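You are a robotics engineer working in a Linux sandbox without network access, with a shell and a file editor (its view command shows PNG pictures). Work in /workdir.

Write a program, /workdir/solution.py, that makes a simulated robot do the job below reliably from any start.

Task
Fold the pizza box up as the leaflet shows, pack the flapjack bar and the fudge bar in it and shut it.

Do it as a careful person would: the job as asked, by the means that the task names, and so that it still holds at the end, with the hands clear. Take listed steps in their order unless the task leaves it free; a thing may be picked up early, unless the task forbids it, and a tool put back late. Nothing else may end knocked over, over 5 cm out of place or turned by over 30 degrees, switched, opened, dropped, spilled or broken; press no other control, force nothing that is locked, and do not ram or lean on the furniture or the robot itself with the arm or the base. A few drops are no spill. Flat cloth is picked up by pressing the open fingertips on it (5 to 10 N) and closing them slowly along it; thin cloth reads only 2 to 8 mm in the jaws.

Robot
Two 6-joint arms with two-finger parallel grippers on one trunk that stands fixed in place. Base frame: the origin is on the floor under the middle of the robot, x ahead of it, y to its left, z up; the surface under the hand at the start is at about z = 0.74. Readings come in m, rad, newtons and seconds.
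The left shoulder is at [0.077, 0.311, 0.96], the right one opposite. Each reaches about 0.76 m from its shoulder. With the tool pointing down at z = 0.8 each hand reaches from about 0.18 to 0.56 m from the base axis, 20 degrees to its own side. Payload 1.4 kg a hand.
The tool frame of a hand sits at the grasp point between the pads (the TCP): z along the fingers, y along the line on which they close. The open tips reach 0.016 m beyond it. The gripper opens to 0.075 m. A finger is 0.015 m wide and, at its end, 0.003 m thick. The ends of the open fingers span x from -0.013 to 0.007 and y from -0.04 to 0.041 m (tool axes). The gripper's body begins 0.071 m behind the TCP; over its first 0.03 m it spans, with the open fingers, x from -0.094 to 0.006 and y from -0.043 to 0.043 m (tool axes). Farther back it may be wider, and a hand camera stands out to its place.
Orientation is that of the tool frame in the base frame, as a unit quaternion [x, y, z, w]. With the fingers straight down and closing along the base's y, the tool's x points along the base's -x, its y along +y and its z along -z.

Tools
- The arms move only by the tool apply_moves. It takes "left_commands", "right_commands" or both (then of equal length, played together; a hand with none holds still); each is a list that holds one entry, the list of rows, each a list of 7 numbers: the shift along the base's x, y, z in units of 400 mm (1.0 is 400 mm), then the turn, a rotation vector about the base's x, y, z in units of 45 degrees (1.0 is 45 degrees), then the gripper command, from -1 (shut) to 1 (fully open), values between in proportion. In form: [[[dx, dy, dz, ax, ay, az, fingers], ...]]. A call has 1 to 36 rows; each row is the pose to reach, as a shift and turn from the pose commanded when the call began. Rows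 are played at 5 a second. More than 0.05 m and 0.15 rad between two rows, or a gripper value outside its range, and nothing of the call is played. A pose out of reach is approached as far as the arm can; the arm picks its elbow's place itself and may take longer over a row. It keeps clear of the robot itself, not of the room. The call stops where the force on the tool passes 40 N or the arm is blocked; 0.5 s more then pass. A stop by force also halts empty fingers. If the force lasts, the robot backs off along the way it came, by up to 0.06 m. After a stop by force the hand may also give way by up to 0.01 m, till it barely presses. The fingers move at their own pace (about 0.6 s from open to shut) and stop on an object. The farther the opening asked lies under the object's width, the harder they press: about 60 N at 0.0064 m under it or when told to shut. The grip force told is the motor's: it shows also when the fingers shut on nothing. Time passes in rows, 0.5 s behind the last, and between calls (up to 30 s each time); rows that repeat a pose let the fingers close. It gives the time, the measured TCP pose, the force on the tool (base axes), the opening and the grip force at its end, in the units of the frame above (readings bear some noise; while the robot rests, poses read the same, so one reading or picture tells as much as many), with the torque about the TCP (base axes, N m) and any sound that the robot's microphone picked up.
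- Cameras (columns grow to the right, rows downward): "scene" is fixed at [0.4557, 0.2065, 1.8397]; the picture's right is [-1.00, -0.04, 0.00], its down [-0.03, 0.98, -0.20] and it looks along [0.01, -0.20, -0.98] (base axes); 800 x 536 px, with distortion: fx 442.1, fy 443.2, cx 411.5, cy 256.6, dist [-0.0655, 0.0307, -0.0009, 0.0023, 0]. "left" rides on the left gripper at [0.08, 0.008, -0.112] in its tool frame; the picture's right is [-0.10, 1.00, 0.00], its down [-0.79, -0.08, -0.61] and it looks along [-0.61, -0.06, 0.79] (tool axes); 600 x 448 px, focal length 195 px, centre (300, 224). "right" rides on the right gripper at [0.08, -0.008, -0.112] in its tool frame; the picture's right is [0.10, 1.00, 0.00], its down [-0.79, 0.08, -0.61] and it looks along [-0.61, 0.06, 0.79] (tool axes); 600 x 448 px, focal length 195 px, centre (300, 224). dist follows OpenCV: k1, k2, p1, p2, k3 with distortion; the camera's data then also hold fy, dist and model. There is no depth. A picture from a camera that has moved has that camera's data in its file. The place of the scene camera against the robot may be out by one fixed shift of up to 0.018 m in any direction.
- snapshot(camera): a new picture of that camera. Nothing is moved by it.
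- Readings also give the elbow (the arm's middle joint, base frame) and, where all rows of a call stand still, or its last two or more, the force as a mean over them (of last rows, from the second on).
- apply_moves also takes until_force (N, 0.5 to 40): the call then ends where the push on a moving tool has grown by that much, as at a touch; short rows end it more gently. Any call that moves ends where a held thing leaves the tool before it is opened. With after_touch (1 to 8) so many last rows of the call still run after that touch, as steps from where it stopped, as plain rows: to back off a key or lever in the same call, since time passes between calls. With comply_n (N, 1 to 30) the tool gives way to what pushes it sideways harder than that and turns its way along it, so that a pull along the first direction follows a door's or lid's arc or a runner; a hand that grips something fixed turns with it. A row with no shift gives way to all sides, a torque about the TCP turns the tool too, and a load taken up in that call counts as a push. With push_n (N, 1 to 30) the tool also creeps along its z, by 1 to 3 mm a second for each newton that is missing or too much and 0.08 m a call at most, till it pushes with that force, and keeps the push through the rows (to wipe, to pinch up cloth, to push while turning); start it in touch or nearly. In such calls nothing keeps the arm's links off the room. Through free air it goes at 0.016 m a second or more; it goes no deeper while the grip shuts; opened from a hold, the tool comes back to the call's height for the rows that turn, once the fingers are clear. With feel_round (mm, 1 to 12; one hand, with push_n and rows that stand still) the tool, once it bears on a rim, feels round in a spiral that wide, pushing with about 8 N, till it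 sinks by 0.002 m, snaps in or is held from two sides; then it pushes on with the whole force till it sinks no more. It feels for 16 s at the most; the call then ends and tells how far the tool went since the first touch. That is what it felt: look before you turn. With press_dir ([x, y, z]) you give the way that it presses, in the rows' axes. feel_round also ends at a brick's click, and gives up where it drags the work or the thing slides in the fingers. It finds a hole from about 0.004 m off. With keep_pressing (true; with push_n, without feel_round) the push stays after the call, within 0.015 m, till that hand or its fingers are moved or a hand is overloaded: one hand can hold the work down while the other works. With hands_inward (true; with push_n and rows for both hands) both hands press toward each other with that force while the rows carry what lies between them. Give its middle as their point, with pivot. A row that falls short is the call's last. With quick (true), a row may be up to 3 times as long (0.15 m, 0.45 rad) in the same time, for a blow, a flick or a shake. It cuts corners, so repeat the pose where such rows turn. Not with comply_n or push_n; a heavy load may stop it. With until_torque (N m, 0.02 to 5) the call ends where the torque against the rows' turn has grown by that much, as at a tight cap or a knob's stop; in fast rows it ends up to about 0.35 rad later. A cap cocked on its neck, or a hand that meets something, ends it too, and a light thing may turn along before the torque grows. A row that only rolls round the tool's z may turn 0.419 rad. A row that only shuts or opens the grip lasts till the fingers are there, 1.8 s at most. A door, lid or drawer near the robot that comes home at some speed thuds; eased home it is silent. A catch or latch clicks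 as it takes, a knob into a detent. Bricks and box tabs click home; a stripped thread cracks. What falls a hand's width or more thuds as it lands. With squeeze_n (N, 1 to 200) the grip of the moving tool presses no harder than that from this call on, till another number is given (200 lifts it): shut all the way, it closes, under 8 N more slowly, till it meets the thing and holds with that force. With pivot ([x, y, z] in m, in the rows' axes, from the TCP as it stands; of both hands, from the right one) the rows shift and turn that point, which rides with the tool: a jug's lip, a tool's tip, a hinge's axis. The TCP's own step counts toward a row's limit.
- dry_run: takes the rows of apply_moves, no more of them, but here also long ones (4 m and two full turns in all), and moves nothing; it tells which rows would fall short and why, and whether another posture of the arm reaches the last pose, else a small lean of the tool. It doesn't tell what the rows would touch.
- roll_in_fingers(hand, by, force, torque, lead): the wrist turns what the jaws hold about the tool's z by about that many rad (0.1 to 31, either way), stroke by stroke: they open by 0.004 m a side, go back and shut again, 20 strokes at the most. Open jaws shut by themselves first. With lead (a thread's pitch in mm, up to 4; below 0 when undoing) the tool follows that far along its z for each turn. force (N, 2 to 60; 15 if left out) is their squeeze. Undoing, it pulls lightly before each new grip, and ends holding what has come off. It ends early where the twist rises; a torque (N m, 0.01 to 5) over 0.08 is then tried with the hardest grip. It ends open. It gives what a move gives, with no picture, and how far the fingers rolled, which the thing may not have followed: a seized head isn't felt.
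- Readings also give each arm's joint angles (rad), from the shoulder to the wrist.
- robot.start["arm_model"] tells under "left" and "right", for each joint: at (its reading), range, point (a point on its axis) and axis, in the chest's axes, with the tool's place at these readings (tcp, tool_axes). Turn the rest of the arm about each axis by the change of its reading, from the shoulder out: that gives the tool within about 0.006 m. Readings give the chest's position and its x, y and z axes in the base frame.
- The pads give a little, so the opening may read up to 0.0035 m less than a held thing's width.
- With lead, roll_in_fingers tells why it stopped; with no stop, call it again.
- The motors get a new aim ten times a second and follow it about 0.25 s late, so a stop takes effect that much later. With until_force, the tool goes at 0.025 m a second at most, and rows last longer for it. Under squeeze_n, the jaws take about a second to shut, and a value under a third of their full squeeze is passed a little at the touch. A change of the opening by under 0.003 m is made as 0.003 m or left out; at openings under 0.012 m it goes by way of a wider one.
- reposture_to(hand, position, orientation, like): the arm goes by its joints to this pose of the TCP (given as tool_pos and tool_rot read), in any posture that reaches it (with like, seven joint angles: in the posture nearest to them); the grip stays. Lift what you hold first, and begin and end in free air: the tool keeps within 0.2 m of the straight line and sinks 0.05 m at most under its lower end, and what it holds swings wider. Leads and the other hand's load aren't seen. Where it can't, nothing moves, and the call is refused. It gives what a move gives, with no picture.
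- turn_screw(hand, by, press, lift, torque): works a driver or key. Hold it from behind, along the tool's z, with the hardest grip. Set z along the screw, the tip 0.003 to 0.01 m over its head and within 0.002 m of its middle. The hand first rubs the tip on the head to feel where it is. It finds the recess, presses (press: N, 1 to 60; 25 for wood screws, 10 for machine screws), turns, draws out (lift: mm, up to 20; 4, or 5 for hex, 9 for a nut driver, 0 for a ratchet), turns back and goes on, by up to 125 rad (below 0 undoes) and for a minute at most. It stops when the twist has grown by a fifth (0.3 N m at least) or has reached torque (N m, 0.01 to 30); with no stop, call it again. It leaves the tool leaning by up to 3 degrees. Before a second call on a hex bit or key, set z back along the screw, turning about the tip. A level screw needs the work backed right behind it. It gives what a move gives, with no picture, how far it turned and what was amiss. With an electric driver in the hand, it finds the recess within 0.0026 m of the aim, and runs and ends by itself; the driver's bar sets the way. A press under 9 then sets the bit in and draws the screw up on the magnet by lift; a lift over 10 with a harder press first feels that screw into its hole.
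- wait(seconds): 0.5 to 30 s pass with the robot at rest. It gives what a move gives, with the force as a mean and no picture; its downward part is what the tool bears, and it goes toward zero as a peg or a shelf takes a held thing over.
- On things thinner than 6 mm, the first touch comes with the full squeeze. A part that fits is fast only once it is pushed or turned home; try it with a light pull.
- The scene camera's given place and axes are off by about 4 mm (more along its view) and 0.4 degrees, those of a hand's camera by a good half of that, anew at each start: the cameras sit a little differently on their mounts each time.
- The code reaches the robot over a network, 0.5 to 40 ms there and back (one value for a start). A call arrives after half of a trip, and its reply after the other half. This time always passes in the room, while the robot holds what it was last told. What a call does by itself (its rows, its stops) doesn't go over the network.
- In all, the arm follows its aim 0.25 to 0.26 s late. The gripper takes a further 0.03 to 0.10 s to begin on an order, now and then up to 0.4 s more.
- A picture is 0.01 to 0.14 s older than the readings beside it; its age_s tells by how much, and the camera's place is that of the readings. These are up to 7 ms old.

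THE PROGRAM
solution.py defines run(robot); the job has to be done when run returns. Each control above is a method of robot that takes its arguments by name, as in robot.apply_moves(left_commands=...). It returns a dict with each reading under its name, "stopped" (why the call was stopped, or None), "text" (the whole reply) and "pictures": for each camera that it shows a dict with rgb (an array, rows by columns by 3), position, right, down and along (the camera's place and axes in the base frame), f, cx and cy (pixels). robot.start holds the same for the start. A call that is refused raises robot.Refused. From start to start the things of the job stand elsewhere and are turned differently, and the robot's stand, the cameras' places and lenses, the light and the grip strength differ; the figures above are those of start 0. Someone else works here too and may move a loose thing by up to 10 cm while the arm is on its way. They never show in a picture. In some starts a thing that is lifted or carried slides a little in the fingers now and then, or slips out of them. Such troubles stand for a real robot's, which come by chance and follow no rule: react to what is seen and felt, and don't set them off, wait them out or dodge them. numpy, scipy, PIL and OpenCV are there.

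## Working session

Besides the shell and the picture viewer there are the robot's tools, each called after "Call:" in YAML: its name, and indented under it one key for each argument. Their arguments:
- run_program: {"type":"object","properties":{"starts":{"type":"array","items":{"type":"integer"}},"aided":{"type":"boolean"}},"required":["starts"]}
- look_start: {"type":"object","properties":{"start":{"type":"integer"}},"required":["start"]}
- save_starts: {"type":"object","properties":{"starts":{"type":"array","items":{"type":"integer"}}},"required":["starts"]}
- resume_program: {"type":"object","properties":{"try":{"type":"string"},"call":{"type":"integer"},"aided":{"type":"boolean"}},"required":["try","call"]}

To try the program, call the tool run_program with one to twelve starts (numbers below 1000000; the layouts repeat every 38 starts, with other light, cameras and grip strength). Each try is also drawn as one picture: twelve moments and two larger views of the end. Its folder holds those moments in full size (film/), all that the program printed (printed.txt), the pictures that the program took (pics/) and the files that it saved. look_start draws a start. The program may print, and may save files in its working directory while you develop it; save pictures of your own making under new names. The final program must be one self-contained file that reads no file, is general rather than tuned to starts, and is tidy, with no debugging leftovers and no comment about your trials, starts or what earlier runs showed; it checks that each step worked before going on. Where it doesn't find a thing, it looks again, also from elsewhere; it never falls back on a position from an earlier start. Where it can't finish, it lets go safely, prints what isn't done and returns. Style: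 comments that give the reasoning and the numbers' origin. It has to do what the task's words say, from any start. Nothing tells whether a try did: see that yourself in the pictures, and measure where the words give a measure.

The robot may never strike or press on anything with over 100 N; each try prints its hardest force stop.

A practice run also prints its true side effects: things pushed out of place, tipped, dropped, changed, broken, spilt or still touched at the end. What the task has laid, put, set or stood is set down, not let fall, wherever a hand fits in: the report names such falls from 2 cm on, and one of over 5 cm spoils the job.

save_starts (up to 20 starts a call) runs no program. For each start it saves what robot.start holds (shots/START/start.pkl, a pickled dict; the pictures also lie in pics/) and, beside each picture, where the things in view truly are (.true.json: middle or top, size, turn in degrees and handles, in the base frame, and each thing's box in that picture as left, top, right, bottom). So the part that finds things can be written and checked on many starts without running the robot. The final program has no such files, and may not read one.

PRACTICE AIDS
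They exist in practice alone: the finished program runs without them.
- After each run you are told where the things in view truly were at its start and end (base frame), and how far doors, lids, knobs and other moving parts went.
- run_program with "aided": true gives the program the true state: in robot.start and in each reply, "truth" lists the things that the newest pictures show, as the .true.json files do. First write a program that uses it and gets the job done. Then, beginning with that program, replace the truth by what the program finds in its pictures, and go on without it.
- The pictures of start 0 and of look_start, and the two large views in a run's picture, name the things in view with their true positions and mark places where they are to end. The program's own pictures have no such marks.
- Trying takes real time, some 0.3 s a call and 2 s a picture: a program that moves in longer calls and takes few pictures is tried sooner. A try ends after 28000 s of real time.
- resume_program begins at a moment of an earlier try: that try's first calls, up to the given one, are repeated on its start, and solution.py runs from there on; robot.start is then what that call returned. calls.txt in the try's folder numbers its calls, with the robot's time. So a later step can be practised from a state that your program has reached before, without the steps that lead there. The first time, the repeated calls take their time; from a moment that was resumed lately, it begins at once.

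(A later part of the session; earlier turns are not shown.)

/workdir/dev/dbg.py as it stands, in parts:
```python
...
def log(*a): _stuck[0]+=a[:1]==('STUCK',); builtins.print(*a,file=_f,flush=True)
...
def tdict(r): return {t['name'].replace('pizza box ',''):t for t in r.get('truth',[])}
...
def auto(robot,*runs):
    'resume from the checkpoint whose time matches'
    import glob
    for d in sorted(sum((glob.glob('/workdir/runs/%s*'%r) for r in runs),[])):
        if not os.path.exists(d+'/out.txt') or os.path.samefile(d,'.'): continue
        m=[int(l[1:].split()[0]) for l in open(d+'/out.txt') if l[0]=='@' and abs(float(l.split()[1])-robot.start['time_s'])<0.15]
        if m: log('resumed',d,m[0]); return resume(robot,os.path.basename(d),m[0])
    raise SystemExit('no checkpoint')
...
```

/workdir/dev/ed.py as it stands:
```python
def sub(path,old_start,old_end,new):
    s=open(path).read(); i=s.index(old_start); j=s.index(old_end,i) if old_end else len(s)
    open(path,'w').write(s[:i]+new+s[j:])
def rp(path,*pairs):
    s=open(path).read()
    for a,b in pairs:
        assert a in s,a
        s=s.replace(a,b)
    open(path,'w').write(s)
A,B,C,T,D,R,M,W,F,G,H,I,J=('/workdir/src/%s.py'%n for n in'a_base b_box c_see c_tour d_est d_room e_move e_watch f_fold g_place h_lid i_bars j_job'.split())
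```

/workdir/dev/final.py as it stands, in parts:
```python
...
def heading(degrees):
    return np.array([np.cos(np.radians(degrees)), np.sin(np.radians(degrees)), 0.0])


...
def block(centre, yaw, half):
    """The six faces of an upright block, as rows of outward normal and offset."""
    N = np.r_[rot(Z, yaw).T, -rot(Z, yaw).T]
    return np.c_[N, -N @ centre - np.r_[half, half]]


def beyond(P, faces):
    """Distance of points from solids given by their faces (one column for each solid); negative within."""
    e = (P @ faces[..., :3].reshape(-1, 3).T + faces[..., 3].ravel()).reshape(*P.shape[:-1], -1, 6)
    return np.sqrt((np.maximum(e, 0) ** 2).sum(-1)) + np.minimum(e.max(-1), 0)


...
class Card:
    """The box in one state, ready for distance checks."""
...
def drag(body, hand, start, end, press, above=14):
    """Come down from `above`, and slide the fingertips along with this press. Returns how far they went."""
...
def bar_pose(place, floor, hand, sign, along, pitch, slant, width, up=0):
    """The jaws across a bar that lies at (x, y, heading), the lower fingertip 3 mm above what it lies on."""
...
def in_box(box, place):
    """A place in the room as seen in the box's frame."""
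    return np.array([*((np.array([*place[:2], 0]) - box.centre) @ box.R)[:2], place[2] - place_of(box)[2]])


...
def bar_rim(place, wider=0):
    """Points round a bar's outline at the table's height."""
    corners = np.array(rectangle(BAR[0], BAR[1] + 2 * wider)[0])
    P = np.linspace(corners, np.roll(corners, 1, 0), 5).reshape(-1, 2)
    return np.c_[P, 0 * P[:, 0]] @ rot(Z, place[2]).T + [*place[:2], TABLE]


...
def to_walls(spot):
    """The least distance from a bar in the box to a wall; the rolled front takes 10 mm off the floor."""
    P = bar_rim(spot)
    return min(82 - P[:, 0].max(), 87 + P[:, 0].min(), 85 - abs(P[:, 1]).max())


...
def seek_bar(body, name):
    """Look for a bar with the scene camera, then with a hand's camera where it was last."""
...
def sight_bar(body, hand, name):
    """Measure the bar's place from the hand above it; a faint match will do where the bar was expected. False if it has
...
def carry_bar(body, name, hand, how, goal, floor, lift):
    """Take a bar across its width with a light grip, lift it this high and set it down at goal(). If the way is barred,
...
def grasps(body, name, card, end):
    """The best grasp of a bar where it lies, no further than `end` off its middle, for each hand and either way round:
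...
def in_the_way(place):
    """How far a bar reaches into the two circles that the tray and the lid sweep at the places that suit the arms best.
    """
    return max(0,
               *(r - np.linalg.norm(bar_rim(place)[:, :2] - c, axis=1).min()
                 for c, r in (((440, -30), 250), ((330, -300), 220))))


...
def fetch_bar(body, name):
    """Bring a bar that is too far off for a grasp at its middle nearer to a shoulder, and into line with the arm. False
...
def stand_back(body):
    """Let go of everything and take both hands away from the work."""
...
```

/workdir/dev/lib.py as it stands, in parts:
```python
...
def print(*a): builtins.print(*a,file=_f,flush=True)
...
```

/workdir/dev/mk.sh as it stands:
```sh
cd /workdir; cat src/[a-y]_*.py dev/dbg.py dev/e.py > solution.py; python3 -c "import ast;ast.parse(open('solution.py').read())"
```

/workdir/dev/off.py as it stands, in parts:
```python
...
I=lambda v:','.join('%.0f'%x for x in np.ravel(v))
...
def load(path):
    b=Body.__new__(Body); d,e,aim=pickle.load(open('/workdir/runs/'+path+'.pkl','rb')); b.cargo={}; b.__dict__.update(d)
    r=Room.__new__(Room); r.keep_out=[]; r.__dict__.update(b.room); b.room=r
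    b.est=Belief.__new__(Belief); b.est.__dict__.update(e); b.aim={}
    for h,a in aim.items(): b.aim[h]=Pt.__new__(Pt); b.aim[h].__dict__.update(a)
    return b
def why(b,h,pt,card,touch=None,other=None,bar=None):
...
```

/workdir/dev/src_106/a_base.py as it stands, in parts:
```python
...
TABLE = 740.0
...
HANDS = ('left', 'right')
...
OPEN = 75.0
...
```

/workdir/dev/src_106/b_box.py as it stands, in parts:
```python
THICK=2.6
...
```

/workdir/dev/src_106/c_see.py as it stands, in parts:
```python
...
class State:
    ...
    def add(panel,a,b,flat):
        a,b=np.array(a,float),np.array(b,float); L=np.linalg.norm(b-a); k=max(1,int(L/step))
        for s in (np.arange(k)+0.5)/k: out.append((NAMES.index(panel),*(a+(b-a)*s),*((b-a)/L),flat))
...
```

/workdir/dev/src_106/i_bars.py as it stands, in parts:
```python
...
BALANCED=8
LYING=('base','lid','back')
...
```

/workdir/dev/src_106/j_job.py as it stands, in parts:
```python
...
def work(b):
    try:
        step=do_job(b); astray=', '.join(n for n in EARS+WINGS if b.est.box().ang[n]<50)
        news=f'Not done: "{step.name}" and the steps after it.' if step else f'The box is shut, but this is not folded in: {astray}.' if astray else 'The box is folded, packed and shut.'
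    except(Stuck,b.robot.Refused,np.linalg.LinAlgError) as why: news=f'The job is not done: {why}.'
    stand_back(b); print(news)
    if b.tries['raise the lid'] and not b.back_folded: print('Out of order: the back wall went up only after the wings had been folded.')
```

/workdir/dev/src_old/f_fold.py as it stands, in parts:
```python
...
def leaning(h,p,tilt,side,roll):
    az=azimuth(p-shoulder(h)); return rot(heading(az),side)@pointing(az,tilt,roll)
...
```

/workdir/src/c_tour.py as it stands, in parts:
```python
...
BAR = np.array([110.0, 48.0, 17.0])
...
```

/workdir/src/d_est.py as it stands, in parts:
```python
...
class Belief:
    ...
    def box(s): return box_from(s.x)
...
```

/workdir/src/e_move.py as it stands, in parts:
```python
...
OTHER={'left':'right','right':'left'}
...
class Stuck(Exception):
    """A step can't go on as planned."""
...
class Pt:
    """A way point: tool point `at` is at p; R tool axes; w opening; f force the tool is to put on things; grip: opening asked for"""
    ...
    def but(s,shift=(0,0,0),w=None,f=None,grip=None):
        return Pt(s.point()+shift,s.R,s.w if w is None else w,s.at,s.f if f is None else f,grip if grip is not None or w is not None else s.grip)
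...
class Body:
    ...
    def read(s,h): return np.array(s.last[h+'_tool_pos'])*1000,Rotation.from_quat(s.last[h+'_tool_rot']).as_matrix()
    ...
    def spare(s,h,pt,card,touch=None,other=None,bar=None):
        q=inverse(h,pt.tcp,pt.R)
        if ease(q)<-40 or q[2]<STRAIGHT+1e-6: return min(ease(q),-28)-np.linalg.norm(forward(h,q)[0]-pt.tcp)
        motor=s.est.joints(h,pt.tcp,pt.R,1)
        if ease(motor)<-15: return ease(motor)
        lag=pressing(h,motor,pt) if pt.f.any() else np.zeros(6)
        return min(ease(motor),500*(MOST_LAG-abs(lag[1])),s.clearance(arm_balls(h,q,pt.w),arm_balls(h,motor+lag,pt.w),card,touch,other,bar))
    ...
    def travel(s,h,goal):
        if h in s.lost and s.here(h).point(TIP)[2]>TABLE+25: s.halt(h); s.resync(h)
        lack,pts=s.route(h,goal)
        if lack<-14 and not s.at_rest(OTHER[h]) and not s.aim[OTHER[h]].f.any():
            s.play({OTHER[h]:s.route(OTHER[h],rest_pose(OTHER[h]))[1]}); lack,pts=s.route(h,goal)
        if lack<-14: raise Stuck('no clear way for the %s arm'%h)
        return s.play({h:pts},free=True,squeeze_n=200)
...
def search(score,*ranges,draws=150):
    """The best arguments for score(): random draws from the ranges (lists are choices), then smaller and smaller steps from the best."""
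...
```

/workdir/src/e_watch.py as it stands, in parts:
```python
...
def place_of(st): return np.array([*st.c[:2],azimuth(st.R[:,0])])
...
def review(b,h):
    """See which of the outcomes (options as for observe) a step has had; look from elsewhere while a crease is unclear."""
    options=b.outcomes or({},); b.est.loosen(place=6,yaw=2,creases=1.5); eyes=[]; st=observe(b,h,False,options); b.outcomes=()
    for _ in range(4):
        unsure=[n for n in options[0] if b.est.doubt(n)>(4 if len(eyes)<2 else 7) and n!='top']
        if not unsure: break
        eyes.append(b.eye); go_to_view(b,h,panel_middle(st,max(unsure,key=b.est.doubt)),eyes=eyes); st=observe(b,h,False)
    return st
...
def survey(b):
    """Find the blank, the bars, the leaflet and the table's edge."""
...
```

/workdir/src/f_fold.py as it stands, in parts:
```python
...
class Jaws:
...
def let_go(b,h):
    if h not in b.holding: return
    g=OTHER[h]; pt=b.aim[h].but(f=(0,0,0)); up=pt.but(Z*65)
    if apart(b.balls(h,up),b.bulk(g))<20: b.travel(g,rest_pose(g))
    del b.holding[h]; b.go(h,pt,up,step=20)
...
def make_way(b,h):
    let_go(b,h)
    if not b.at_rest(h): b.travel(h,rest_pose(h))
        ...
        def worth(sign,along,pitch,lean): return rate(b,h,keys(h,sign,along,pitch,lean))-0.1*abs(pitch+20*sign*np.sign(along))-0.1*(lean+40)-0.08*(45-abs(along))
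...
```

```bash
cd /workdir && cat dev/off.py dev/dbg.py | cut -c1-220; ls runs/111_start126 | head -30; sed -n 50,110p runs/111_start126/out.txt | cut -c1-170 | grep -v "^  v"
```

```text
import pickle,glob,json,sys,time
exec(''.join(open(f).read() for f in sorted(glob.glob('/workdir/src/[a-y]_*.py'))))
np.set_printoptions(suppress=True,linewidth=200,precision=1)
I=lambda v:','.join('%.0f'%x for x in np.ravel(v))
log=lambda *a:None
LAY=pickle.load(open('/workdir/dev/layouts.pkl','rb')); LAY[14]['edge']=(0,175); LAY[29]['edge']=(-45,172); LAY[34]['edge']=(-45,122); LAY[27]['edge']=(-45,125)
class R0: pass
def body(k):
    r=R0(); r.start=pickle.load(open(f'/workdir/shots/{k}/start.pkl','rb')); b=Body(r); L=LAY[k]; b.room=Room(L['edge'],L['leaf'],dict(L['bars']))
    b.est.x[:2]=L['box'][:2]; b.est.x[5]=np.radians(L['box'][2]); b.aim={h:rest_pose(h) for h in HANDS}; return b
def fmt(r): return '%.0f:'%r[0]+','.join(x[0] if isinstance(x,str) else I(x) for x in r[1])
def at(place,ang={}): return State([*place[:2],TABLE],rot(Z,place[2]),ang)
def load(path):
    b=Body.__new__(Body); d,e,aim=pickle.load(open('/workdir/runs/'+path+'.pkl','rb')); b.cargo={}; b.__dict__.update(d)
    r=Room.__new__(Room); r.keep_out=[]; r.__dict__.update(b.room); b.room=r
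    b.est=Belief.__new__(Belief); b.est.__dict__.update(e); b.aim={}
    for h,a in aim.items(): b.aim[h]=Pt.__new__(Pt); b.aim[h].__dict__.update(a)
    return b
def why(b,h,pt,card,touch=None,other=None,bar=None):
    "what limits a pose"
    q=inverse(h,pt.tcp,pt.R); P=arm_balls(h,q,pt.w); q=b.est.joints(h,pt.tcp,pt.R); m=150*(np.minimum(q-Q_LOW,Q_HIGH-q)-[0.05,0.05,0,0.1,0.15,0.1])
    out={'j%d'%(m.argmin()+1):m.min(),'elbow':150*(2.45-q[2]),'reach':2*(502-stretch(q))}
    gaps=card.gaps(P)-CARD_MARGIN; table=P[:,2]-TABLE-RADII-10*~SOFT
    if touch is not None:
        for n in touch: gaps[NAMES.index(n),SOFT]=np.inf
        table[DEPTH<25]=np.inf
    i,j=np.unravel_index(gaps.argmin(),gaps.shape); out['%s@%d'%(NAMES[i],DEPTH[j])]=gaps.min(); out['table@%d'%DEPTH[table.argmin()]]=table.min()
    solid=(beyond(P,b.room.solids(bar))-RADII[:,None]).min(0)-[14,20,6,6][:len(b.room.solids(bar))]; out[['chest','leaf','bar','bar'][solid.argmin()]]=solid.min()
    if other is not None: out['other']=min(apart(P,other)-6,apart(arm_balls(h,q+pressing(h,q,pt),pt.w),other)-10)
    if np.linalg.norm(pt.f)>5: out['lag']=500*(MOST_LAG-abs(pressing(h,q,pt)[1]))
    return ' '.join('%s:%.0f'%(k,v) for k,v in sorted(out.items(),key=lambda f:f[1])[:2])
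import pickle,builtins,os,time
np.set_printoptions(suppress=True,linewidth=200,precision=1)
TRUE={'front':'front wall','top':'wall top','inner':'inner wall','back':'back wall','lid':'lid','flap':'lid flap','side+':'right side','side-':'left side','fear+':'right front ear','fear-':'left front ear','bear+':'right
_f=open('out.txt','w')
_stuck=[0]
def log(*a): _stuck[0]+=a[:1]==('STUCK',); builtins.print(*a,file=_f,flush=True)
def I(v): return ','.join('%.0f'%x for x in np.ravel(v)).replace('-0','0')
def I1(v): return ','.join('%.1f'%x for x in np.ravel(v))
def fmt(r): return '%.0f:'%r[0]+','.join(x[0] if isinstance(x,str) else I(x) for x in r[1])
def tdict(r): return {t['name'].replace('pizza box ',''):t for t in r.get('truth',[])}
def tang(r):
    T=tdict(r); return {n:T[m]['now'] for n,m in TRUE.items() if m in T}
def truth_state(r):
    T=tdict(r)
    if 'pizza box' not in T: return None
    c=np.array(T['pizza box']['centre'])*1000; a=T['pizza box']['yaw']-90
    st=State([c[0],c[1],740],rot(Z,a),tang(r)); st.tilt=T['pizza box']['tilt']
    A=[];Bq=[]
    for n in('front','back','side+','side-'):
        if TRUE[n] in T: A.append([*PANELS[n][1],0]); Bq.append(np.array(T[TRUE[n]]['pivot'])*1000)
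    if len(A)>=3 and st.tilt<1:
        A=np.array(A+[[0,0,0]]);Bq=np.array(Bq+[c]); a=A[:,0]+1j*A[:,1]; b=Bq[:,0]+1j*Bq[:,1]
        th=np.angle(((b-b.mean())*np.conj(a-a.mean())).sum()); cc=b.mean()-a.mean()*np.exp(1j*th)
        st.c[:2]=cc.real,cc.imag; st.R=turn([0,0,th])
    return st
_was={}; _shot=[None]; _cnt=[0]; _priors=[]
def tell(r): _shot[0]=r; _priors.clear()
def tstr(r):
    st=truth_state(r); out=[]
    for k,v in tang(r).items():
        if abs(v-_was.get(k,0))>=1.5: out.append('%s=%.0f'%(k,v)); _was[k]=v
    if st:
        B=np.r_[st.c[:2],azimuth(st.R[:,0])]
        if (abs(B-_was.get('B',0))>[4,4,2]).any(): out.append('B'+I(B)); _was['B']=B
        if st.tilt: out.append('TILT%s'%st.tilt)
    return ' '.join(out)
def rep(b,h,tag='',at=None):
    st=b.est.box(); me=b.here(h); aim=b.aim[h]; at=aim.at if at is None else at
    loc=lambda p:(p-st.c)@st.R
    log('   ',tag,h[0],I(loc(me.point(at))),'e',I(loc(me.point(at))-loc(aim.point(at)) if getattr(b,'err_t',0)!=b.last['time_s'] else -b.err@st.R),'F',I(np.array(b.last[h+'_force'])@st.R),'w%.0f/%.0f'%(b.width(h),b.last[
def draw(st,vw,sc=1):
    im=cv2.resize(vw.pic['rgb'][...,::-1],None,fx=sc,fy=sc); A=measure(st,vw,st.frames(),3)
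    if A is None: return im
    E,q,n,idx,sil,ppm,d,good=A
    for qq,s,g in zip(q,sil,good): cv2.circle(im,tuple(int(x) for x in (qq+0.5)*sc),1,((255,0,0) if s else (255,255,0)) if g else (0,0,255),-1)
    return im
_STD=('head pan','stops so far','stopped in row','time_s','left_','right_','chest','right joints','left joints')
_note0=Body.note
def _note(s):
    _note0(s)
    x=[l for l in s.last['text'].split('\n') if not l.startswith(_STD)]
    if x or s.last['stopped']: log('   !!',(s.last['stopped'] or '').replace('the force on the tool passed its','').replace('; the commanded p','|')[11:(170 if 'blocked' in (s.last['stopped'] or '') else 62)],[l.replace(
Body.note=_note
_see0=Belief.see
def _see(s,vw,*a,**k):
    _priors.append((s.x.copy(),s.P.copy(),a,k)); return _see0(s,vw,*a,**k)
Belief.see=_see
def record(b,vw,seen):
    _cnt[0]+=1; st=b.est.box(); T=truth_state(_shot[0]); bad=[]
    vw.p,vw.R=b.est.camera(vw.name,vw.pic,vw.tool,b.est.x)
    if T:
        d=way(place_of(T),place_of(st))
        if (abs(d)>[9,9,2]).any(): bad.append('B'+I(d))
    bad+=['%s:%.0f~%.0f'%(n,st.ang[n],b.est.doubt(n)) for n,a in tang(_shot[0]).items() if abs(st.ang[n]-a)>(4.5 if n not in('top','inner') else 12)]
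    im=draw(st,vw); cv2.putText(im,'v%d'%_cnt[0],(250,16),0,0.55,(0,255,255),1); cv2.imwrite('v%03d_%s.jpg'%(_cnt[0],vw.name),im,[1,80])
    pickle.dump((vw.name,{**vw.pic,'rgb':cv2.imencode('.png',vw.pic['rgb'])[1],'grey':cv2.imencode('.png',(vw.grey*255).astype(np.uint8))[1],'edge':b.room.edge},vw.tool,[(x,P.astype(np.float32),a,k) for x,P,a,k in _prior
    log('  v%d%s'%(_cnt[0],vw.name[0]),{True:'',False:'FAIL',None:'none'}[seen],'%.2f/%d'%(getattr(vw,'share',0),getattr(vw,'count',0)),tstr(_shot[0]) if T else '~'+bstr(st),'ERR '+' '.join(bad) if bad else '')
_bel={}
def bstr(st):
    out=[]
    for k,v in st.ang.items():
        if abs(v-_bel.get(k,0))>=2.5: out.append('%s=%.0f'%(k,v)); _bel[k]=v
    if (abs(place_of(st)-_bel.get('B',0))>[5,5,2]).any(): out.append('B'+I(place_of(st))); _bel['B']=place_of(st)
    return ' '.join(out)
_n=[0]
def told(b,step,plan):
    log('#%s'%step.name,fmt(plan) if len(plan)>1 and plan[1] else plan[0],'hold '+I(plan[2]) if len(plan)>2 and plan[2] else '','t%.0f cpu%.0f'%(b.last['time_s'],time.process_time()))
_take0=take_step
def take_step(b,step):
    if b.tries[step.name]>=7 or _stuck[0]>=7: log('GIVE UP',step.name); b.tries[step.name]=9; return
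    _n[0]+=1; save(b,str(_n[0])); log('@%d %s'%(_n[0],b.last['time_s'])); _take0(b,step)
def save(b,name):
    d={k:v for k,v in b.__dict__.items() if k not in('robot','last','vw')}; est=d.pop('est'); aim=d.pop('aim'); d['room']=d['room'].__dict__
    pickle.dump((d,est.__dict__,{h:a.__dict__ for h,a in aim.items()}),open('ck_%s.pkl'%name,'wb'))
def load(robot,path):
    b=Body.__new__(Body); d,e,aim=pickle.load(open(path,'rb')); b.outcomes=(); b.cargo={}; b.checked=False; b.cleared=set(); b.setbacks=Counter(); b.overloads=0; b.casts=dict.fromkeys(('scene',*HANDS),0); b.back_folded=F
    r=Room.__new__(Room); r.keep_out=[]; r.__dict__.update(b.room); b.room=r
    b.est=Belief.__new__(Belief); b.est.__dict__.update(e); b.aim={}
    for h,a in aim.items(): b.aim[h]=Pt.__new__(Pt); b.aim[h].__dict__.update(a)
    return b
def resume(robot,run,n):
    'run: folder name'
    global survey
    import glob
    b=load(robot,'/workdir/runs/%s/ck_%d.pkl'%(run,n)); survey=lambda b:None; _n[0]=n-1; return b
def tbar(name):
    t=tdict(_shot[0]).get(name+' bar'); return 'true '+I([*np.array(t['centre'])*1000,t['yaw'],t.get('tilt',0)]) if t else ''
def auto(robot,*runs):
    'resume from the checkpoint whose time matches'
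    import glob
    for d in sorted(sum((glob.glob('/workdir/runs/%s*'%r) for r in runs),[])):
        if not os.path.exists(d+'/out.txt') or os.path.samefile(d,'.'): continue
        m=[int(l[1:].split()[0]) for l in open(d+'/out.txt') if l[0]=='@' and abs(float(l.split()[1])-robot.start['time_s'])<0.15]
        if m: log('resumed',d,m[0]); return resume(robot,os.path.basename(d),m[0])
    raise SystemExit('no checkpoint')
def only(robot,runs,n=1,until=lambda b:False):
    'resume and do n steps'
    global next_step
    b=auto(robot,*runs); first=_n[0]; ns=next_step
    next_step=lambda b:None if _n[0]>=first+n or until(b) else ns(b)
    work(b)
calls.txt
ck_1.pkl
ck_10.pkl
ck_11.pkl
ck_12.pkl
ck_13.pkl
ck_14.pkl
ck_15.pkl
ck_16.pkl
ck_17.pkl
ck_2.pkl
ck_3.pkl
ck_4.pkl
ck_5.pkl
ck_6.pkl
ck_7.pkl
ck_8.pkl
ck_9.pkl
film
film.png
out.txt
pics
printed.txt
solution.py
v001.pkl
v001_scene.jpg
v002.pkl
v002_left.jpg
v003.pkl
v003_left.jpg
    d18 70,35,58 r -1,-69,-5 e 2,0,-2 F -2,-1,17 w48/4 | side-=65
   !! ght hand):  limit at 40 N (the readings are from af ['stopped (right hand): the force on the tool passed its limit at 40 N (the readings are from after the stop); t
   !! row 33 (right hand): the held thing left the tool|o 
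    d22 145,46,16 r 3,-69,-6 e 5,-4,-2 F -1,-3,22 w7/2 | side-=136 fear-=-4 bear-=-4
@7 218.3
#crease side+ 15:l,-1,46,-1,-14 hold 32,-37,0,-1,12,22 t218 cpu42
    hold r 29,-32,-3 e -1,9,-5 F 0,2,17 w0/43 | 
    at85 l 46,93,42 e 0,1,2 F 2,8,0 w34/0 | side+=82
    at130 l 45,65,36 e -1,1,2 F 4,11,3 w34/1 | side+=123
    8 l 46,57,29 e 0,3,2 F 0,10,6 w34/1 | side+=137 fear+=-5 bear+=-5
    12 l 45,56,26 e -1,3,0 F -3,2,11 w34/0 | side+=140 fear+=-10 bear+=-10
    held l 45,56,26 e -1,2,0 F -2,2,10 w34/0 | fear+=-13 bear+=-13
@8 271.9
#crease side- 14:r,-1,-10,0,-13 hold -53,4,0,26,-8,-69 t272 cpu48
    hold l -54,10,-1 e -1,8,-4 F 3,7,23 w0/38 | 
    at130 r -9,-65,23 e 1,-1,-10 F 1,-6,1 w34/1 | side-=129
    8 r -9,-59,18 e 4,-1,-8 F 0,-10,9 w34/3 | side-=140 fear-=-11 bear-=-11
    held r -9,-58,18 e 4,0,-8 F -2,-9,7 w34/3 | fear-=-14 bear-=-14
STUCK the box is not as expected
refind 0.63 368,-212,49 {'side-': (np.float64(72.06120509601222), 105), 'fear-': (np.float64(-5.997723121275484), np.float64(6.002276878724516)), 'bear-': (np.float64(-6.
@9 351.6
#crease side- 14:r,-1,23,0,-11 hold -14,38,0,23,5,-4 t352 cpu62
    hold l -15,44,-1 e -2,8,-3 F 1,2,21 w0/43 | 
    at130 r 22,-62,24 e -1,2,-10 F -2,-2,1 w34/1 | side-=131
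    8 r 22,-56,18 e -2,4,-8 F 2,-9,11 w34/3 | side-=142 fear-=-14 bear-=-14
    held r 22,-55,17 e -2,4,-9 F 0,-8,10 w34/2 | side-=144 fear-=-22 bear-=-22
@10 392.7
turn bear+ only -14 leaflet 113
  places 6 best -10
#turn bear+ -14:r,-19,17,57,28,0,0 hold 110,0,0,23,-10,41 t393 cpu91
    hold l 109,6,-2 e 0,7,-5 F 0,11,22 w0/43 | 
    at50 r -137,74,36 e 1,1,2 F -1,2,0 w0/43 | side+=101 bear+=15
    at160 r -39,73,28 e 10,5,-2 F 0,0,0 w0/43 | side+=82 bear+=1
    held r -41,64,35 e 6,7,-4 F -2,1,1 w0/43 | 
@11 461.2
#crease side+ 10:r,1,-43,1,-12 hold 67,-7,0,27,-27,25 t461 cpu98
```

```bash
cd /workdir && cp -r src dev/src_111 && cat > dev/t74.py <<'E'
exec(open('/workdir/dev/off.py').read())
for ck in (2,5,10):
    b=load('111_start126/ck_%d'%ck); name='flapjack'; st=b.est.box(); card=Card(st); lies=np.array(b.room.bars[name],float)
    print(ck,I(place_of(st)),b.room.bars,b.cleared,b.room.edge)
    for room,h,how in grasps(b,name,card,BALANCED):
        print(' ',h,'%.1f'%room,I(how),'|',why(b,h,bar_pose(lies,TABLE,h,*how,OPEN),card,LYING,bar=name),'|',why(b,h,bar_pose(lies,TABLE,h,*how,54),card,LYING,bar=name))
E
python3 dev/t74.py; grep -h -A1 "^clear " runs/1{06,08,11}_*/out.txt | grep "^clear" | awk '{print $2, $5, $7}' | sort -n | tr '\n' ';'
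```

```text
2 371,-208,47 {'fudge': (np.float64(660.0), np.float64(-168.0), 160.0), 'flapjack': [np.float64(528.0), np.float64(-40.0), 136.0]} set() (-43.5, np.float64(234.0))
  left -141.5 1,0,58,-10 | j6:-139 table@71:1 | j6:-139 table@71:2
  left 7.0 -1,0,-24,10 | inner@2:9 reach:17 | inner@2:7 reach:17
  right 2.7 1,0,53,-1 | table@71:3 inner@59:3 | table@71:3 reach:3
  right -1.6 -1,0,-46,1 | inner@2:-1 reach:5 | inner@2:-2 reach:5
5 371,-208,47 {'flapjack': [np.float64(528.0), np.float64(-40.0), 136.0], 'fudge': [np.float64(676.0), np.float64(-196.0), 38.0]} {'flapjack', 'fudge'} (-43.5, np.float64(234.0))
  left -141.5 1,0,57,-10 | j6:-139 table@71:1 | j6:-139 table@71:2
  left 7.0 -1,0,-30,10 | inner@2:9 table@26:19 | inner@2:7 table@26:21
  right 2.6 1,1,52,-1 | inner@59:3 table@71:3 | inner@59:3 table@71:3
  right -1.5 -1,3,-48,1 | inner@2:-1 table@137:3 | inner@2:-2 table@137:3
10 368,-213,49 {'flapjack': [np.float64(528.0), np.float64(-40.0), 136.0], 'fudge': [np.float64(676.0), np.float64(-196.0), 38.0]} {'flapjack', 'fudge'} (-43.5, np.float64(234.0))
  left -141.5 1,-0,58,-10 | j6:-140 table@71:1 | j6:-140 table@71:2
  left 7.0 -1,0,-39,10 | inner@2:9 table@26:17 | inner@2:7 table@26:19
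  right 2.5 1,0,52,-1 | inner@59:2 table@71:3 | inner@59:3 table@71:3
  right -1.2 -1,-0,-48,1 | inner@2:-1 table@137:3 | inner@2:-1 table@137:3
-15 67/-13 0;-2 216/1 0;-2 22/-9 0;-2 60/-7 0;-1 62/-1 0;-inf 0/-57 ;-inf 19/-51 ;-inf 34/-34 ;-inf 40/-15 ;-inf 40/-75 ;-inf 44/-14 ;-inf 44/-39 ;-inf 44/-39 ;-inf 51/-42 ;-inf 68/-24 ;-inf 72/-5 ;-inf 75/-24 ;-inf 77/-15 ;-inf 87/-4 ;1 151/-7 14;3 79/7 0;5 42/-7 0;6 112/10 0;7 101/17 0;7 104/8 0;7 114/7 0;7 125/7 0;7 137/3 0;7 137/9 0;7 139/7 0;7 142/-10 0;7 151/-6 0;7 153/7 0;7 17/-2 17;7 173/-9 89;7 186/-10 0;7 211/1 0;7 50/-13 23;7 80/-13 43;7 84/7 0;7 92/7 0;8 116/24 0;8 153/8 0;8 160/5 0;8 162/14 0;8 27/-18 1;8 58/9 0;8 62/22 0;8 84/13 0;9 105/21 3;9 141/4 0;9 189/12 0;9 49/-0 0;9 53/24 0;9 96/24 0;10 145/13 0;10 165/9 0;10 169/-5 0;10 170/-9 0;10 47/12 0;10 61/8 0;11 118/19 0;11 171/5 0;12 124/10 0;13 113/24 0;13 55/19 0;24 104/17 0;24 35/22 0;
```

```bash
cd /workdir && python3 - <<'E'
exec(open('/workdir/dev/ed.py').read())
rp(I,("BALANCED=8\n","BALANCED=8\nSQUEEZES,FIRM=(5,7,8),5.5\n"),
 ("for squeeze in(5,7,8):","for squeeze in SQUEEZES:"),
 ("_finger_force']>5.5 or","_finger_force']>FIRM or"))
E
cat > dev/e.py <<'E'
def run(robot):
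    global SQUEEZES,FIRM
    b=Body(robot); survey(b); T=tdict(robot.start)
    hard=(12,18) if b.est.box().c[0]>450 else (30,60)
    for name,f in zip(('flapjack','fudge'),hard):
        SQUEEZES,FIRM=(f,),1; card=Card(b.est.box()); room,h,how=max(grasps(b,name,card,BALANCED),key=lambda g:g[0]); lies=np.array(b.room.bars[name],float)
        log('test',name,f,room,h); carry_bar(b,name,h,how,lambda:lies,TABLE,30)
    name='flapjack'; lies=np.array(b.room.bars[name],float); h='left'; make_way(b,'right')
    p=np.array([*lies[:2],TABLE+BAR[2]]); R=leaning(h,p,5,0,0); start=Pt(p,R,0); end=start.but(heading(lies[2]+90)*20)
    b.travel(h,start.but(Z*45)); sight_bar(b,h,name); drag(b,h,start,end,4); sight_bar(b,h,name)
    stand_back(b)
E
sh dev/mk.sh; sed -n '/^def follow/,/^def /p' src/f_fold.py; grep -n "^TIP\|^SHUT\|^BAR" src/*.py
```

```text
def follow(b,h,pts,shift=None,step=9,most=25,**kw):
    """Go through the poses, aiming off by `shift`; return the shift that also makes up for the error now left."""
    shift=np.zeros(3) if shift is None else shift
    b.go(h,*(p.but(shift,grip=p.grip) for p in pts),step=step,again=1,carry_on=True,**kw); err=pts[-1].point()-b.here(h).point(pts[-1].at); b.err=err; b.err_t=b.last['time_s']
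    shift=shift+0.9*err; return shift*min(1,most/np.linalg.norm(shift))
def settle(b,h,pt,shift,times=2,**kw):
src/a_base.py:62:TIP = np.array([4.0, 0.0, 16.0])
src/c_tour.py:4:BARS = ('flapjack', 'fudge')
src/c_tour.py:5:BAR = np.array([110.0, 48.0, 17.0])
src/f_fold.py:206:SHUT=BALLS[BALLS[:,4]!=0]
```

Call:
run_program:
  starts: [120,128]
  aided: true

```text
start 120: the program ran to its end; ended at 81 s after 50 calls; force stops 0; side effects: none; picture: runs/112_start120/film.png
truly, at the start (base frame, m): pizza box middle [0.507, -0.208, 0.741], turned -151.0 degrees; flapjack bar middle [0.42, 0.098, 0.748], turned 2.0 degrees; pizza box inside top [0.508, -0.21, 0.743], turned -151.0 degrees; fudge bar middle [0.494, 0.229, 0.748], turned -23.0 degrees; pizza box right back ear middle [0.465, -0.366, 0.741], turned to 0.0 degrees (shut 90.0, open 0.0); pizza box right side middle [0.408, -0.263, 0.741], turned to 0.0 degrees (shut 90.0, open 0.0); pizza box right lid wing middle [0.531, -0.463, 0.741], turned to 0.0 degrees (shut 90.0, open 0.0); pizza box right front ear middle [0.351, -0.16, 0.741], turned to -0.0 degrees (shut 90.0, open 0.0); pizza box back wall middle [0.565, -0.312, 0.741], turned to -0.0 degrees (shut 90.0, open 0.0)
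truly, at the end (base frame, m): pizza box middle [0.507, -0.208, 0.741], turned -151.0 degrees; flapjack bar middle [0.421, 0.112, 0.748], turned 4.0 degrees; pizza box inside top [0.508, -0.21, 0.743], turned -151.0 degrees; fudge bar middle [0.494, 0.228, 0.748], turned -21.0 degrees; pizza box right side middle [0.408, -0.263, 0.741], turned to 0.0 degrees (shut 90.0, open 0.0); pizza box right back ear middle [0.465, -0.366, 0.741], turned to 0.0 degrees (shut 90.0, open 0.0); pizza box right front ear middle [0.351, -0.16, 0.741], turned to -0.0 degrees (shut 90.0, open 0.0); pizza box right lid wing middle [0.531, -0.463, 0.741], turned to 0.0 degrees (shut 90.0, open 0.0); pizza box back wall middle [0.565, -0.312, 0.741], turned to -0.0 degrees (shut 90.0, open 0.0); pizza box front wall middle [0.45, -0.105, 0.741], turned to -0.0 degrees (shut 90.0, open 0.0); pizza box wall top middle [0.435, -0.079, 0.741], turned to -0.0 degrees (shut 90.0, open 0.0); pizza box lid middle [0.619, -0.41, 0.741], turned to 0.0 degrees (shut 90.0, open 0.0); pizza box inner wall middle [0.421, -0.053, 0.741], turned to -0.0 degrees (shut 90.0, open 0.0)
truly, parts that move: pizza box right back ear turns from 90 (shut) to 0 (open) degrees: 0 at the start, 0 to 0 on the way, 0 at the end; pizza box right side turns from 90 (shut) to 0 (open) degrees: 0 at the start, 0 to 0 on the way, 0 at the end; pizza box right lid wing turns from 90 (shut) to 0 (open) degrees: 0 at the start, 0 to 0 on the way, 0 at the end; pizza box right front ear turns from 90 (shut) to 0 (open) degrees: -0 at the start, -0 to -0 on the way, -0 at the end; pizza box back wall turns from 90 (shut) to 0 (open) degrees: -0 at the start, -0 to -0 on the way, -0 at the end; pizza box front wall turns from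 90 (shut) to 0 (open) degrees: -0 at the start, -0 to -0 on the way, -0 at the end; pizza box wall top turns from 90 (shut) to 0 (open) degrees: -0 at the start, -0 to -0 on the way, -0 at the end; pizza box lid turns from 90 (shut) to 0 (open) degrees: 0 at the start, 0 to 0 on the way, 0 at the end

start 128: the program ran to its end; ended at 84 s after 51 calls; force stops 0; side effects: stall fudge broken; picture: runs/112_start128/film.png
truly, at the start (base frame, m): pizza box middle [0.317, -0.191, 0.741], turned -160.0 degrees; flapjack bar middle [0.477, 0.087, 0.748], turned -7.0 degrees; pizza box inside top [0.317, -0.193, 0.743], turned -160.0 degrees; fudge bar middle [0.516, 0.217, 0.748], turned 120.0 degrees; pizza box back wall middle [0.358, -0.302, 0.741], turned to -0.0 degrees (shut 90.0, open 0.0); pizza box left back ear middle [0.464, -0.262, 0.741], turned to 0.0 degrees (shut 90.0, open 0.0); pizza box left side middle [0.423, -0.152, 0.741], turned to 0.0 degrees (shut 90.0, open 0.0); pizza box right back ear middle [0.252, -0.341, 0.741], turned to 0.0 degrees (shut 90.0, open 0.0); pizza box right side middle [0.211, -0.23, 0.741], turned to 0.0 degrees (shut 90.0, open 0.0); pizza box lid middle [0.397, -0.408, 0.741], turned to 0.0 degrees (shut 90.0, open 0.0); pizza box front wall middle [0.275, -0.08, 0.741], turned to -0.0 degrees (shut 90.0, open 0.0); pizza box left lid wing middle [0.495, -0.375, 0.741], turned to 0.0 degrees (shut 90.0, open 0.0); pizza box right lid wing middle [0.302, -0.447, 0.741], turned to 0.0 degrees (shut 90.0, open 0.0); pizza box left front ear middle [0.382, -0.041, 0.741], turned to -0.0 degrees (shut 90.0, open 0.0); pizza box wall top middle [0.265, -0.052, 0.741], turned to -0.0 degrees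 (shut 90.0, open 0.0); pizza box right front ear middle [0.17, -0.12, 0.741], turned to -0.0 degrees (shut 90.0, open 0.0)
truly, at the end (base frame, m): pizza box middle [0.317, -0.191, 0.741], turned -160.0 degrees; flapjack bar middle [0.48, 0.069, 0.748], turned -5.0 degrees; pizza box inside top [0.317, -0.193, 0.743], turned -160.0 degrees; fudge bar middle [0.518, 0.218, 0.748], turned 122.0 degrees; pizza box right back ear middle [0.252, -0.341, 0.741], turned to 0.0 degrees (shut 90.0, open 0.0); pizza box right lid wing middle [0.302, -0.447, 0.741], turned to 0.0 degrees (shut 90.0, open 0.0); pizza box back wall middle [0.358, -0.302, 0.741], turned to -0.0 degrees (shut 90.0, open 0.0); pizza box lid middle [0.397, -0.408, 0.741], turned to 0.0 degrees (shut 90.0, open 0.0); pizza box right side middle [0.211, -0.23, 0.741], turned to 0.0 degrees (shut 90.0, open 0.0); pizza box lid flap middle [0.435, -0.509, 0.741], turned to 0.0 degrees (shut 90.0, open 0.0); pizza box left back ear middle [0.464, -0.262, 0.741], turned to 0.0 degrees (shut 90.0, open 0.0); pizza box left lid wing middle [0.495, -0.375, 0.741], turned to 0.0 degrees (shut 90.0, open 0.0); pizza box right front ear middle [0.17, -0.12, 0.741], turned to -0.0 degrees (shut 90.0, open 0.0); pizza box left side middle [0.423, -0.152, 0.741], turned to 0.0 degrees (shut 90.0, open 0.0); pizza box front wall middle [0.275, -0.08, 0.741], turned to -0.0 degrees (shut 90.0, open 0.0); pizza box wall top middle [0.265, -0.052, 0.741], turned to -0.0 degrees (shut 90.0, open 0.0)
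truly, parts that move: pizza box back wall turns from 90 (shut) to 0 (open) degrees: -0 at the start, -0 to -0 on the way, -0 at the end; pizza box left back ear turns from 90 (shut) to 0 (open) degrees: 0 at the start, 0 to 0 on the way, 0 at the end; pizza box left side turns from 90 (shut) to 0 (open) degrees: 0 at the start, 0 to 0 on the way, 0 at the end; pizza box right back ear turns from 90 (shut) to 0 (open) degrees: 0 at the start, 0 to 0 on the way, 0 at the end; pizza box right side turns from 90 (shut) to 0 (open) degrees: 0 at the start, 0 to 0 on the way, 0 at the end; pizza box lid turns from 90 (shut) to 0 (open) degrees: 0 at the start, 0 to 0 on the way, 0 at the end; pizza box front wall turns from 90 (shut) to 0 (open) degrees: -0 at the start, -0 to -0 on the way, -0 at the end; pizza box left lid wing turns from 90 (shut) to 0 (open) degrees: 0 at the start, 0 to 0 on the way, 0 at the end
```

```bash
cd /workdir; for s in 120 128; do sed -n '/^test/,$p' runs/112_start$s/out.txt | cut -c1-160; echo; done
```

```text
test flapjack 12 24.125876435927353 left
bar 0.60 416,100,0 420,100,6 true 420,98,748,2,0
    down l 311,-69,12 e 0,0,1 F 1,-1,5 w75/0 | 
    grip l 311,-70,12 e -1,0,2 F 0,0,3 w47/11 | 
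lack 2
    set l 312,-73,11 e 2,0,3 F 0,2,5 w47/10 | 
bar 0.67 0,0,0 true 421,98,748,7,0
test fudge 18 24.13212886628594 left
bar 0.62 492,236,154 492,232,156 true 494,229,748,-23,0
    down l 394,-201,10 e 0,0,0 F 0,1,1 w75/0 | 
    grip l 394,-201,11 e 0,0,0 F 2,3,0 w47/15 | 
lack 2
    set l 391,-199,10 e 0,1,3 F 1,-1,4 w47/14 | 
bar 0.65 0,0,2 true 494,228,748,-21,0
bar 0.65 420,100,6 420,100,6 true 421,98,748,7,0
    on l 311,-70,19 e 3,3,2 F 1,1,5 w0/43 | 
    dragged l 327,-80,19 e 0,1,2 F -5,0,5 w0/43 | 
bar 0.66 420,116,6 420,100,6 true 421,112,748,4,0

test flapjack 30 21.83282928705387 left
bar 0.63 472,84,174 480,80,174 true 477,87,748,-7,0
    down l 210,-240,12 e 1,1,0 F 0,0,1 w75/0 | 
    grip l 209,-240,10 e 1,1,-4 F 0,0,0 w46/27 | 
lack 2
    set l 206,-244,10 e 3,2,1 F 0,1,4 w46/26 | 
bar 0.62 0,4,0 true 482,86,748,-7,0
test fudge 60 23.987057941779085 left
bar 0.70 520,212,122 516,208,120 true 516,217,748,120,0
    down l 313,-329,10 e 0,1,-1 F 3,5,1 w75/0 | 
   !!  ['heard: crack']
    grip l 313,-331,11 e 2,1,-2 F 1,5,0 w34/33 | 
lack 2
bar 0.38 0,4,2 true 518,218,748,122,0
seek fudge 0.55 520,212,120 true 518,218,748,122,0
bar 0.64 484,80,174 480,84,174 true 482,86,748,-7,0
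    on l 210,-244,16 e 3,5,-1 F -1,0,5 w0/39 | 
    dragged l 191,-233,16 e 2,8,0 F 5,3,3 w0/39 | 
bar 0.58 484,64,-6 484,80,174 true 480,69,748,-5,0
```

```bash
cd /workdir && python3 - <<'E'
exec(open('/workdir/dev/ed.py').read())
rp(I,("SQUEEZES,FIRM=(5,7,8),5.5\n",""),
 ("for squeeze in SQUEEZES:","for squeeze in(11,14):"),
 ("_finger_force']>FIRM or","_finger_force']>8 or"),
 ("    if room>-1 and worth(h,goal)+min(room,3)>min(reach,3)-0.15*in_the_way(lies)+2: carry_bar(b,name,h,how,lambda:goal,TABLE,30)\n    elif not(reach<-1 and room<=-1 and fetch_bar(b,name)): b.cleared.add(name)\n",
  "    barring=max(in_the_way(lies)-90,0); possible=room>-1-barring/25\n    if possible and worth(h,goal)+min(room,3)>min(reach,3)-0.15*in_the_way(lies)+2: carry_bar(b,name,h,how,lambda:goal,TABLE,30)\n    elif not(reach<-1 and not possible and fetch_bar(b,name) or barring): b.cleared.add(name)\n"),
 ("def pack_bar(b,name):",'''def nudge_bar(b,name):
    """Slide a bar that lies in the box, but too near a wall to get a finger behind it, inward by its top. A press of 4 N takes it along."""
    st=b.est.box(); card=Card(st); lies=np.array(b.room.bars[name],float); top=np.array([*lies[:2],TABLE+THICK+BAR[2]])
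    def poses(h,dx,dy,*lean): return [Pt(top+[dx*t,dy*t,0],leaning(h,top,*lean),0) for t in(0,1)]
    def score(h,dx,dy,*lean):
        start,end=poses(h,dx,dy,*lean); spot=in_box(st,lies+[dx,dy,0]); room=min(b.spare(h,pt,card,(),bar=name) for pt in(start,end,start.but(Z*40)))
        gaps=[8+beyond(bar_rim(spot),block([*p[:2],TABLE],p[2],BAR/2)).min() for p in b.packed.values()]
        return min(room,8)+min(to_walls(spot),16,*gaps)-0.05*np.hypot(dx,dy)-0.03*np.hypot(*lean[:2])
    value,(h,*how)=search(score,list(HANDS),(-25,25),(-25,25),(-10,40),(-20,20),(-100,100)); log('nudge %.0f'%value,h,I(how))
    if value<0: raise Stuck('the %s bar is stuck against a wall'%name)
    make_way(b,OTHER[h]); let_go(b,h); b.travel(h,poses(h,*how)[0].but(Z*70)); b.outcomes=({},); drag(b,h,*poses(h,*how),4); review(b,h); seek_bar(b,name)
def pack_bar(b,name):'''),
 ("    hemmed=Card(st)","    if room<0 and to_walls(in_box(st,b.room.bars[name]))>-15: return nudge_bar(b,name)\n    hemmed=Card(st)"))
E
cat > dev/t75.py <<'E'
exec(open('/workdir/dev/off.py').read())
log=print
class Done(Exception): pass
def make_way(b,h): raise Done
b=load('111_start119/ck_39')
try: pack_bar(b,'fudge')
except Done: print('ok',I(in_box(b.est.box(),b.room.bars['fudge'])))
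E
python3 dev/t75.py; grep -n "^@39" runs/111_start119/out.txt; awk '$2>=1379 && $2<=1381' runs/111_start119/calls.txt
cat > dev/e.py <<'E'
def run(robot): work(auto(robot,'111_start119'))
E
sh dev/mk.sh; sed -n 100,125p dev/notes2.txt | cut -c1-240
```

```text
pack -11 32,0,90 -10 left 1,-0,-4,-2
nudge 23 left -4,-13,7,-1,14
ok 52,-16,-87
361:@39 1380.3
573 1379.6 s apply_moves
574 1380.3 s apply_moves
575 1380.4 s snapshot
The opposite of in_box().
== plan_bar
== note_bar
== seek_bar
@ ifscore>0.42 || A whole bar scores 0.5 or more; print and shadows stay well below.
== carry_bar
@ lower= || A bar that has slipped out before is taken up to 4 mm lower.
@ b.go(h,grasp.but(w=54) || Close slowly from just outside the bar, so that the first touch is light.
@ forsqueezein || Under about 5 N the wrapper slides out of the pads, yet a hard grip spoils soft food. So the squeeze is raised in small steps, and only until the motor tells of such a hold.
@ withsuppress(Stuck) || The grip is checked after every stretch. Over the box a last picture corrects the aim, and the bar is let go only when it rests on the floor.
@ ifheld()andb.here(h) || Still in the air with the bar: go back the way it came and set it down.
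@ vw=b.look(h) || See where the bar really lies.
== clear_bar
== pack_bar
@ hemmed= || Where the box itself bars the grasp, it is the box that is moved.
== deed
A step that does its own planning.
== pinching
A step that pinches a flap up until it rests at `least` degrees, folding it to `most` at the farthest.
== scooping
A step that pushes a standing flap round to `goal`.
== sweeping
A step that turns an ear round to `goal`.
== lifting
A step that raises the lid by a part of it.
== tray_step n=name
```

Call:
resume_program:
  try: "111_start119"
  call: 575
  aided: true

```text
start 119: the program ran to its end; ended at 1515 s after 53 calls; force stops 1, the hardest at 40 N; side effects: stall fudge was dropped, not set down; fudge bar was let fall 8 cm into its place; picture: runs/113_start119/film.png
truly, at the start (base frame, m): pizza box middle [0.483, -0.13, 0.741], turned 142.0 degrees; flapjack bar middle [0.45, 0.16, 0.748], turned -120.0 degrees; pizza box inside top [0.482, -0.131, 0.743], turned 142.0 degrees; fudge bar middle [0.621, 0.15, 0.748], turned 104.0 degrees; pizza box right back ear middle [0.322, -0.153, 0.741], turned to 0.0 degrees (shut 90.0, open 0.0); pizza box back wall middle [0.41, -0.223, 0.741], turned to -0.0 degrees (shut 90.0, open 0.0); pizza box right side middle [0.394, -0.06, 0.741], turned to 0.0 degrees (shut 90.0, open 0.0); pizza box right lid wing middle [0.257, -0.251, 0.741], turned to 0.0 degrees (shut 90.0, open 0.0); pizza box lid middle [0.341, -0.312, 0.741], turned to 0.0 degrees (shut 90.0, open 0.0); pizza box left back ear middle [0.5, -0.292, 0.741], turned to 0.0 degrees (shut 90.0, open 0.0); pizza box left lid wing middle [0.419, -0.378, 0.741], turned to 0.0 degrees (shut 90.0, open 0.0);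 pizza box left side middle [0.572, -0.2, 0.741], turned to -0.0 degrees (shut 90.0, open 0.0); pizza box right front ear middle [0.467, 0.032, 0.741], turned to -0.0 degrees (shut 90.0, open 0.0); pizza box front wall middle [0.556, -0.037, 0.741], turned to -0.0 degrees (shut 90.0, open 0.0); pizza box lid flap middle [0.274, -0.397, 0.741], turned to 0.0 degrees (shut 90.0, open 0.0); pizza box wall top middle [0.575, -0.013, 0.741], turned to -0.0 degrees (shut 90.0, open 0.0)
truly, at the end (base frame, m): pizza box middle [0.466, -0.013, 0.741], turned 177.0 degrees; flapjack bar middle [0.465, -0.049, 0.751], turned -6.0 degrees; fudge bar middle [0.48, 0.027, 0.751], turned -179.0 degrees; pizza box right back ear middle [0.404, -0.099, 0.768], turned to 89.6 degrees (shut 90.0, open 0.0); pizza box back wall middle [0.461, -0.105, 0.768], turned to 89.9 degrees (shut 90.0, open 0.0); pizza box wall top middle [0.47, 0.075, 0.795], turned to 80.9 degrees (shut 90.0, open 0.0); pizza box front wall middle [0.47, 0.078, 0.768], turned to 89.5 degrees (shut 90.0, open 0.0); pizza box inner wall middle [0.47, 0.071, 0.769], turned to 98.2 degrees (shut 90.0, open 0.0); pizza box lid flap middle [0.47, 0.068, 0.766], turned to 88.0 degrees (shut 90.0, open 0.0); pizza box right lid wing middle [0.384, -0.011, 0.77], turned to 89.9 degrees (shut 90.0, open 0.0); pizza box right side middle [0.379, -0.009, 0.768], turned to 89.5 degrees (shut 90.0, open 0.0)
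truly, parts that move: pizza box right back ear turns from 90 (shut) to 0 (open) degrees: 0 at the start, -12.7 to 166.7 on the way, 89.6 at the end; pizza box back wall turns from 90 (shut) to 0 (open) degrees: -0 at the start, -1.2 to 90.5 on the way, 89.9 at the end; pizza box right side turns from 90 (shut) to 0 (open) degrees: 0 at the start, 0 to 140.8 on the way, 89.5 at the end; pizza box right lid wing turns from 90 (shut) to 0 (open) degrees: 0 at the start, 0 to 161.9 on the way, 89.9 at the end; pizza box lid turns from 90 (shut) to 0 (open) degrees: 0 at the start, -6.6 to 92.2 on the way, 92.2 at the end; pizza box left back ear turns from 90 (shut) to 0 (open) degrees: 0 at the start, -12.4 to 159 on the way, 92 at the end; pizza box left lid wing turns from 90 (shut) to 0 (open) degrees: 0 at the start, 0 to 150 on the way, 88.6 at the end; pizza box left side turns from 90 (shut) to 0 (open) degrees: -0 at the start, -0 to 140.7 on the way, 89.6 at the end
The box is folded, packed and shut.
```

```bash
cd /workdir; d=$(ls -d runs/113*); echo $d; cut -c1-170 $d/out.txt | head -50
```

```text
runs/113_start119
resumed /workdir/runs/111_start119 39
@39 1380.4
#pack the fudge 0  t1380 cpu1
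pack -11 32,0,90 -10 left 1,0,-4,-2
nudge 23 left -4,-13,7,-1,14
    on l 53,-13,19 e 0,0,4 F -3,-4,6 w0/45 | front=90 top=81 inner=98 back=20 flap=52 side+=89 side-=89 fear+=90 fear-=90 bear+=89 bear-=92 wing+=90 B466,-15,87
    dragged l 40,-8,19 e -1,2,5 F 6,4,5 w0/45 | 
  v1l  0.85/224  ERR flap:66~2
seek fudge 0.13 480,32,0 true 480,25,751,-179,0
seek fudge 0.36 480,32,-4 true 480,25,751,-179,0
seek fudge 0.08 924,432,6 true 480,25,751,-179,0
seek fudge 0.68 480,28,0 true 480,25,751,-179,0
@40 1411.3
#shut the lid 13:r,-1,0,-11,-40 hold 89,3,52,6,-23,46 t1411 cpu9
  v2l  0.88/175  ERR flap:66~2
    hold l 92,5,52 e 4,1,-3 F -1,-5,15 w3/1 | 
   recheck flap 66 -> 49
  v3r  0.76/95 wing-=89 
    under r -300,1,19 e 2,1,-1 F -2,-3,-1 w0/45 | 
    40 r -249,1,112 e 2,1,3 F -2,-4,-2 w0/45 | back=39 flap=54
    70 r -157,1,170 e 1,1,-3 F -1,-2,-3 w0/45 | back=66 lid=4
    110 r -68,0,138 e -3,0,2 F -1,-1,1 w0/44 | back=90 lid=15
    130.0 r -43,0,118 e -2,0,1 F -1,2,2 w0/44 | lid=37
    154 r -19,1,90 e 1,0,0 F -2,1,2 w0/44 | lid=64
tuck 13:1,0,-11
  v4l  0.79/115  
    on l 110,0,94 e -1,0,1 F 1,2,0 w0/44 | 
    0.5 l 87,-1,76 e 1,-1,-1 F 3,6,1 w0/45 | flap=84
    1 l 63,0,70 e 1,0,0 F 4,3,-1 w0/44 | flap=116
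    set l 63,0,70 e 1,0,0 F 4,3,-1 w0/44 | 
    in l 76,5,58 e -1,5,-3 F 3,2,-2 w0/45 | lid=80 flap=112
    in r -14,-1,68 e -1,1,0 F -3,4,8 w0/45 | 
    deeper8 10 r -13,-1,65 e -1,1,3 F -3,1,10 w0/44 | flap=110
    home r -13,-1,51 e -1,1,-1 F -3,5,11 w0/44 | lid=92 flap=89 bear+=90
@41 1471.6
#check the lid 0  t1472 cpu13
  v5r none 0.00/0  
3,213,221
  v6r none 0.00/0  
-299,16,254
lid [('22674', '1,0,0'), ('20508', '-2,0,2'), ('17232', '0,-1,0'), ('16616', '0,-8,2'), ('16888', '-1,2,-3'), ('14444', '-9,15,-7'), ('9125', '7,-4,7')]
```

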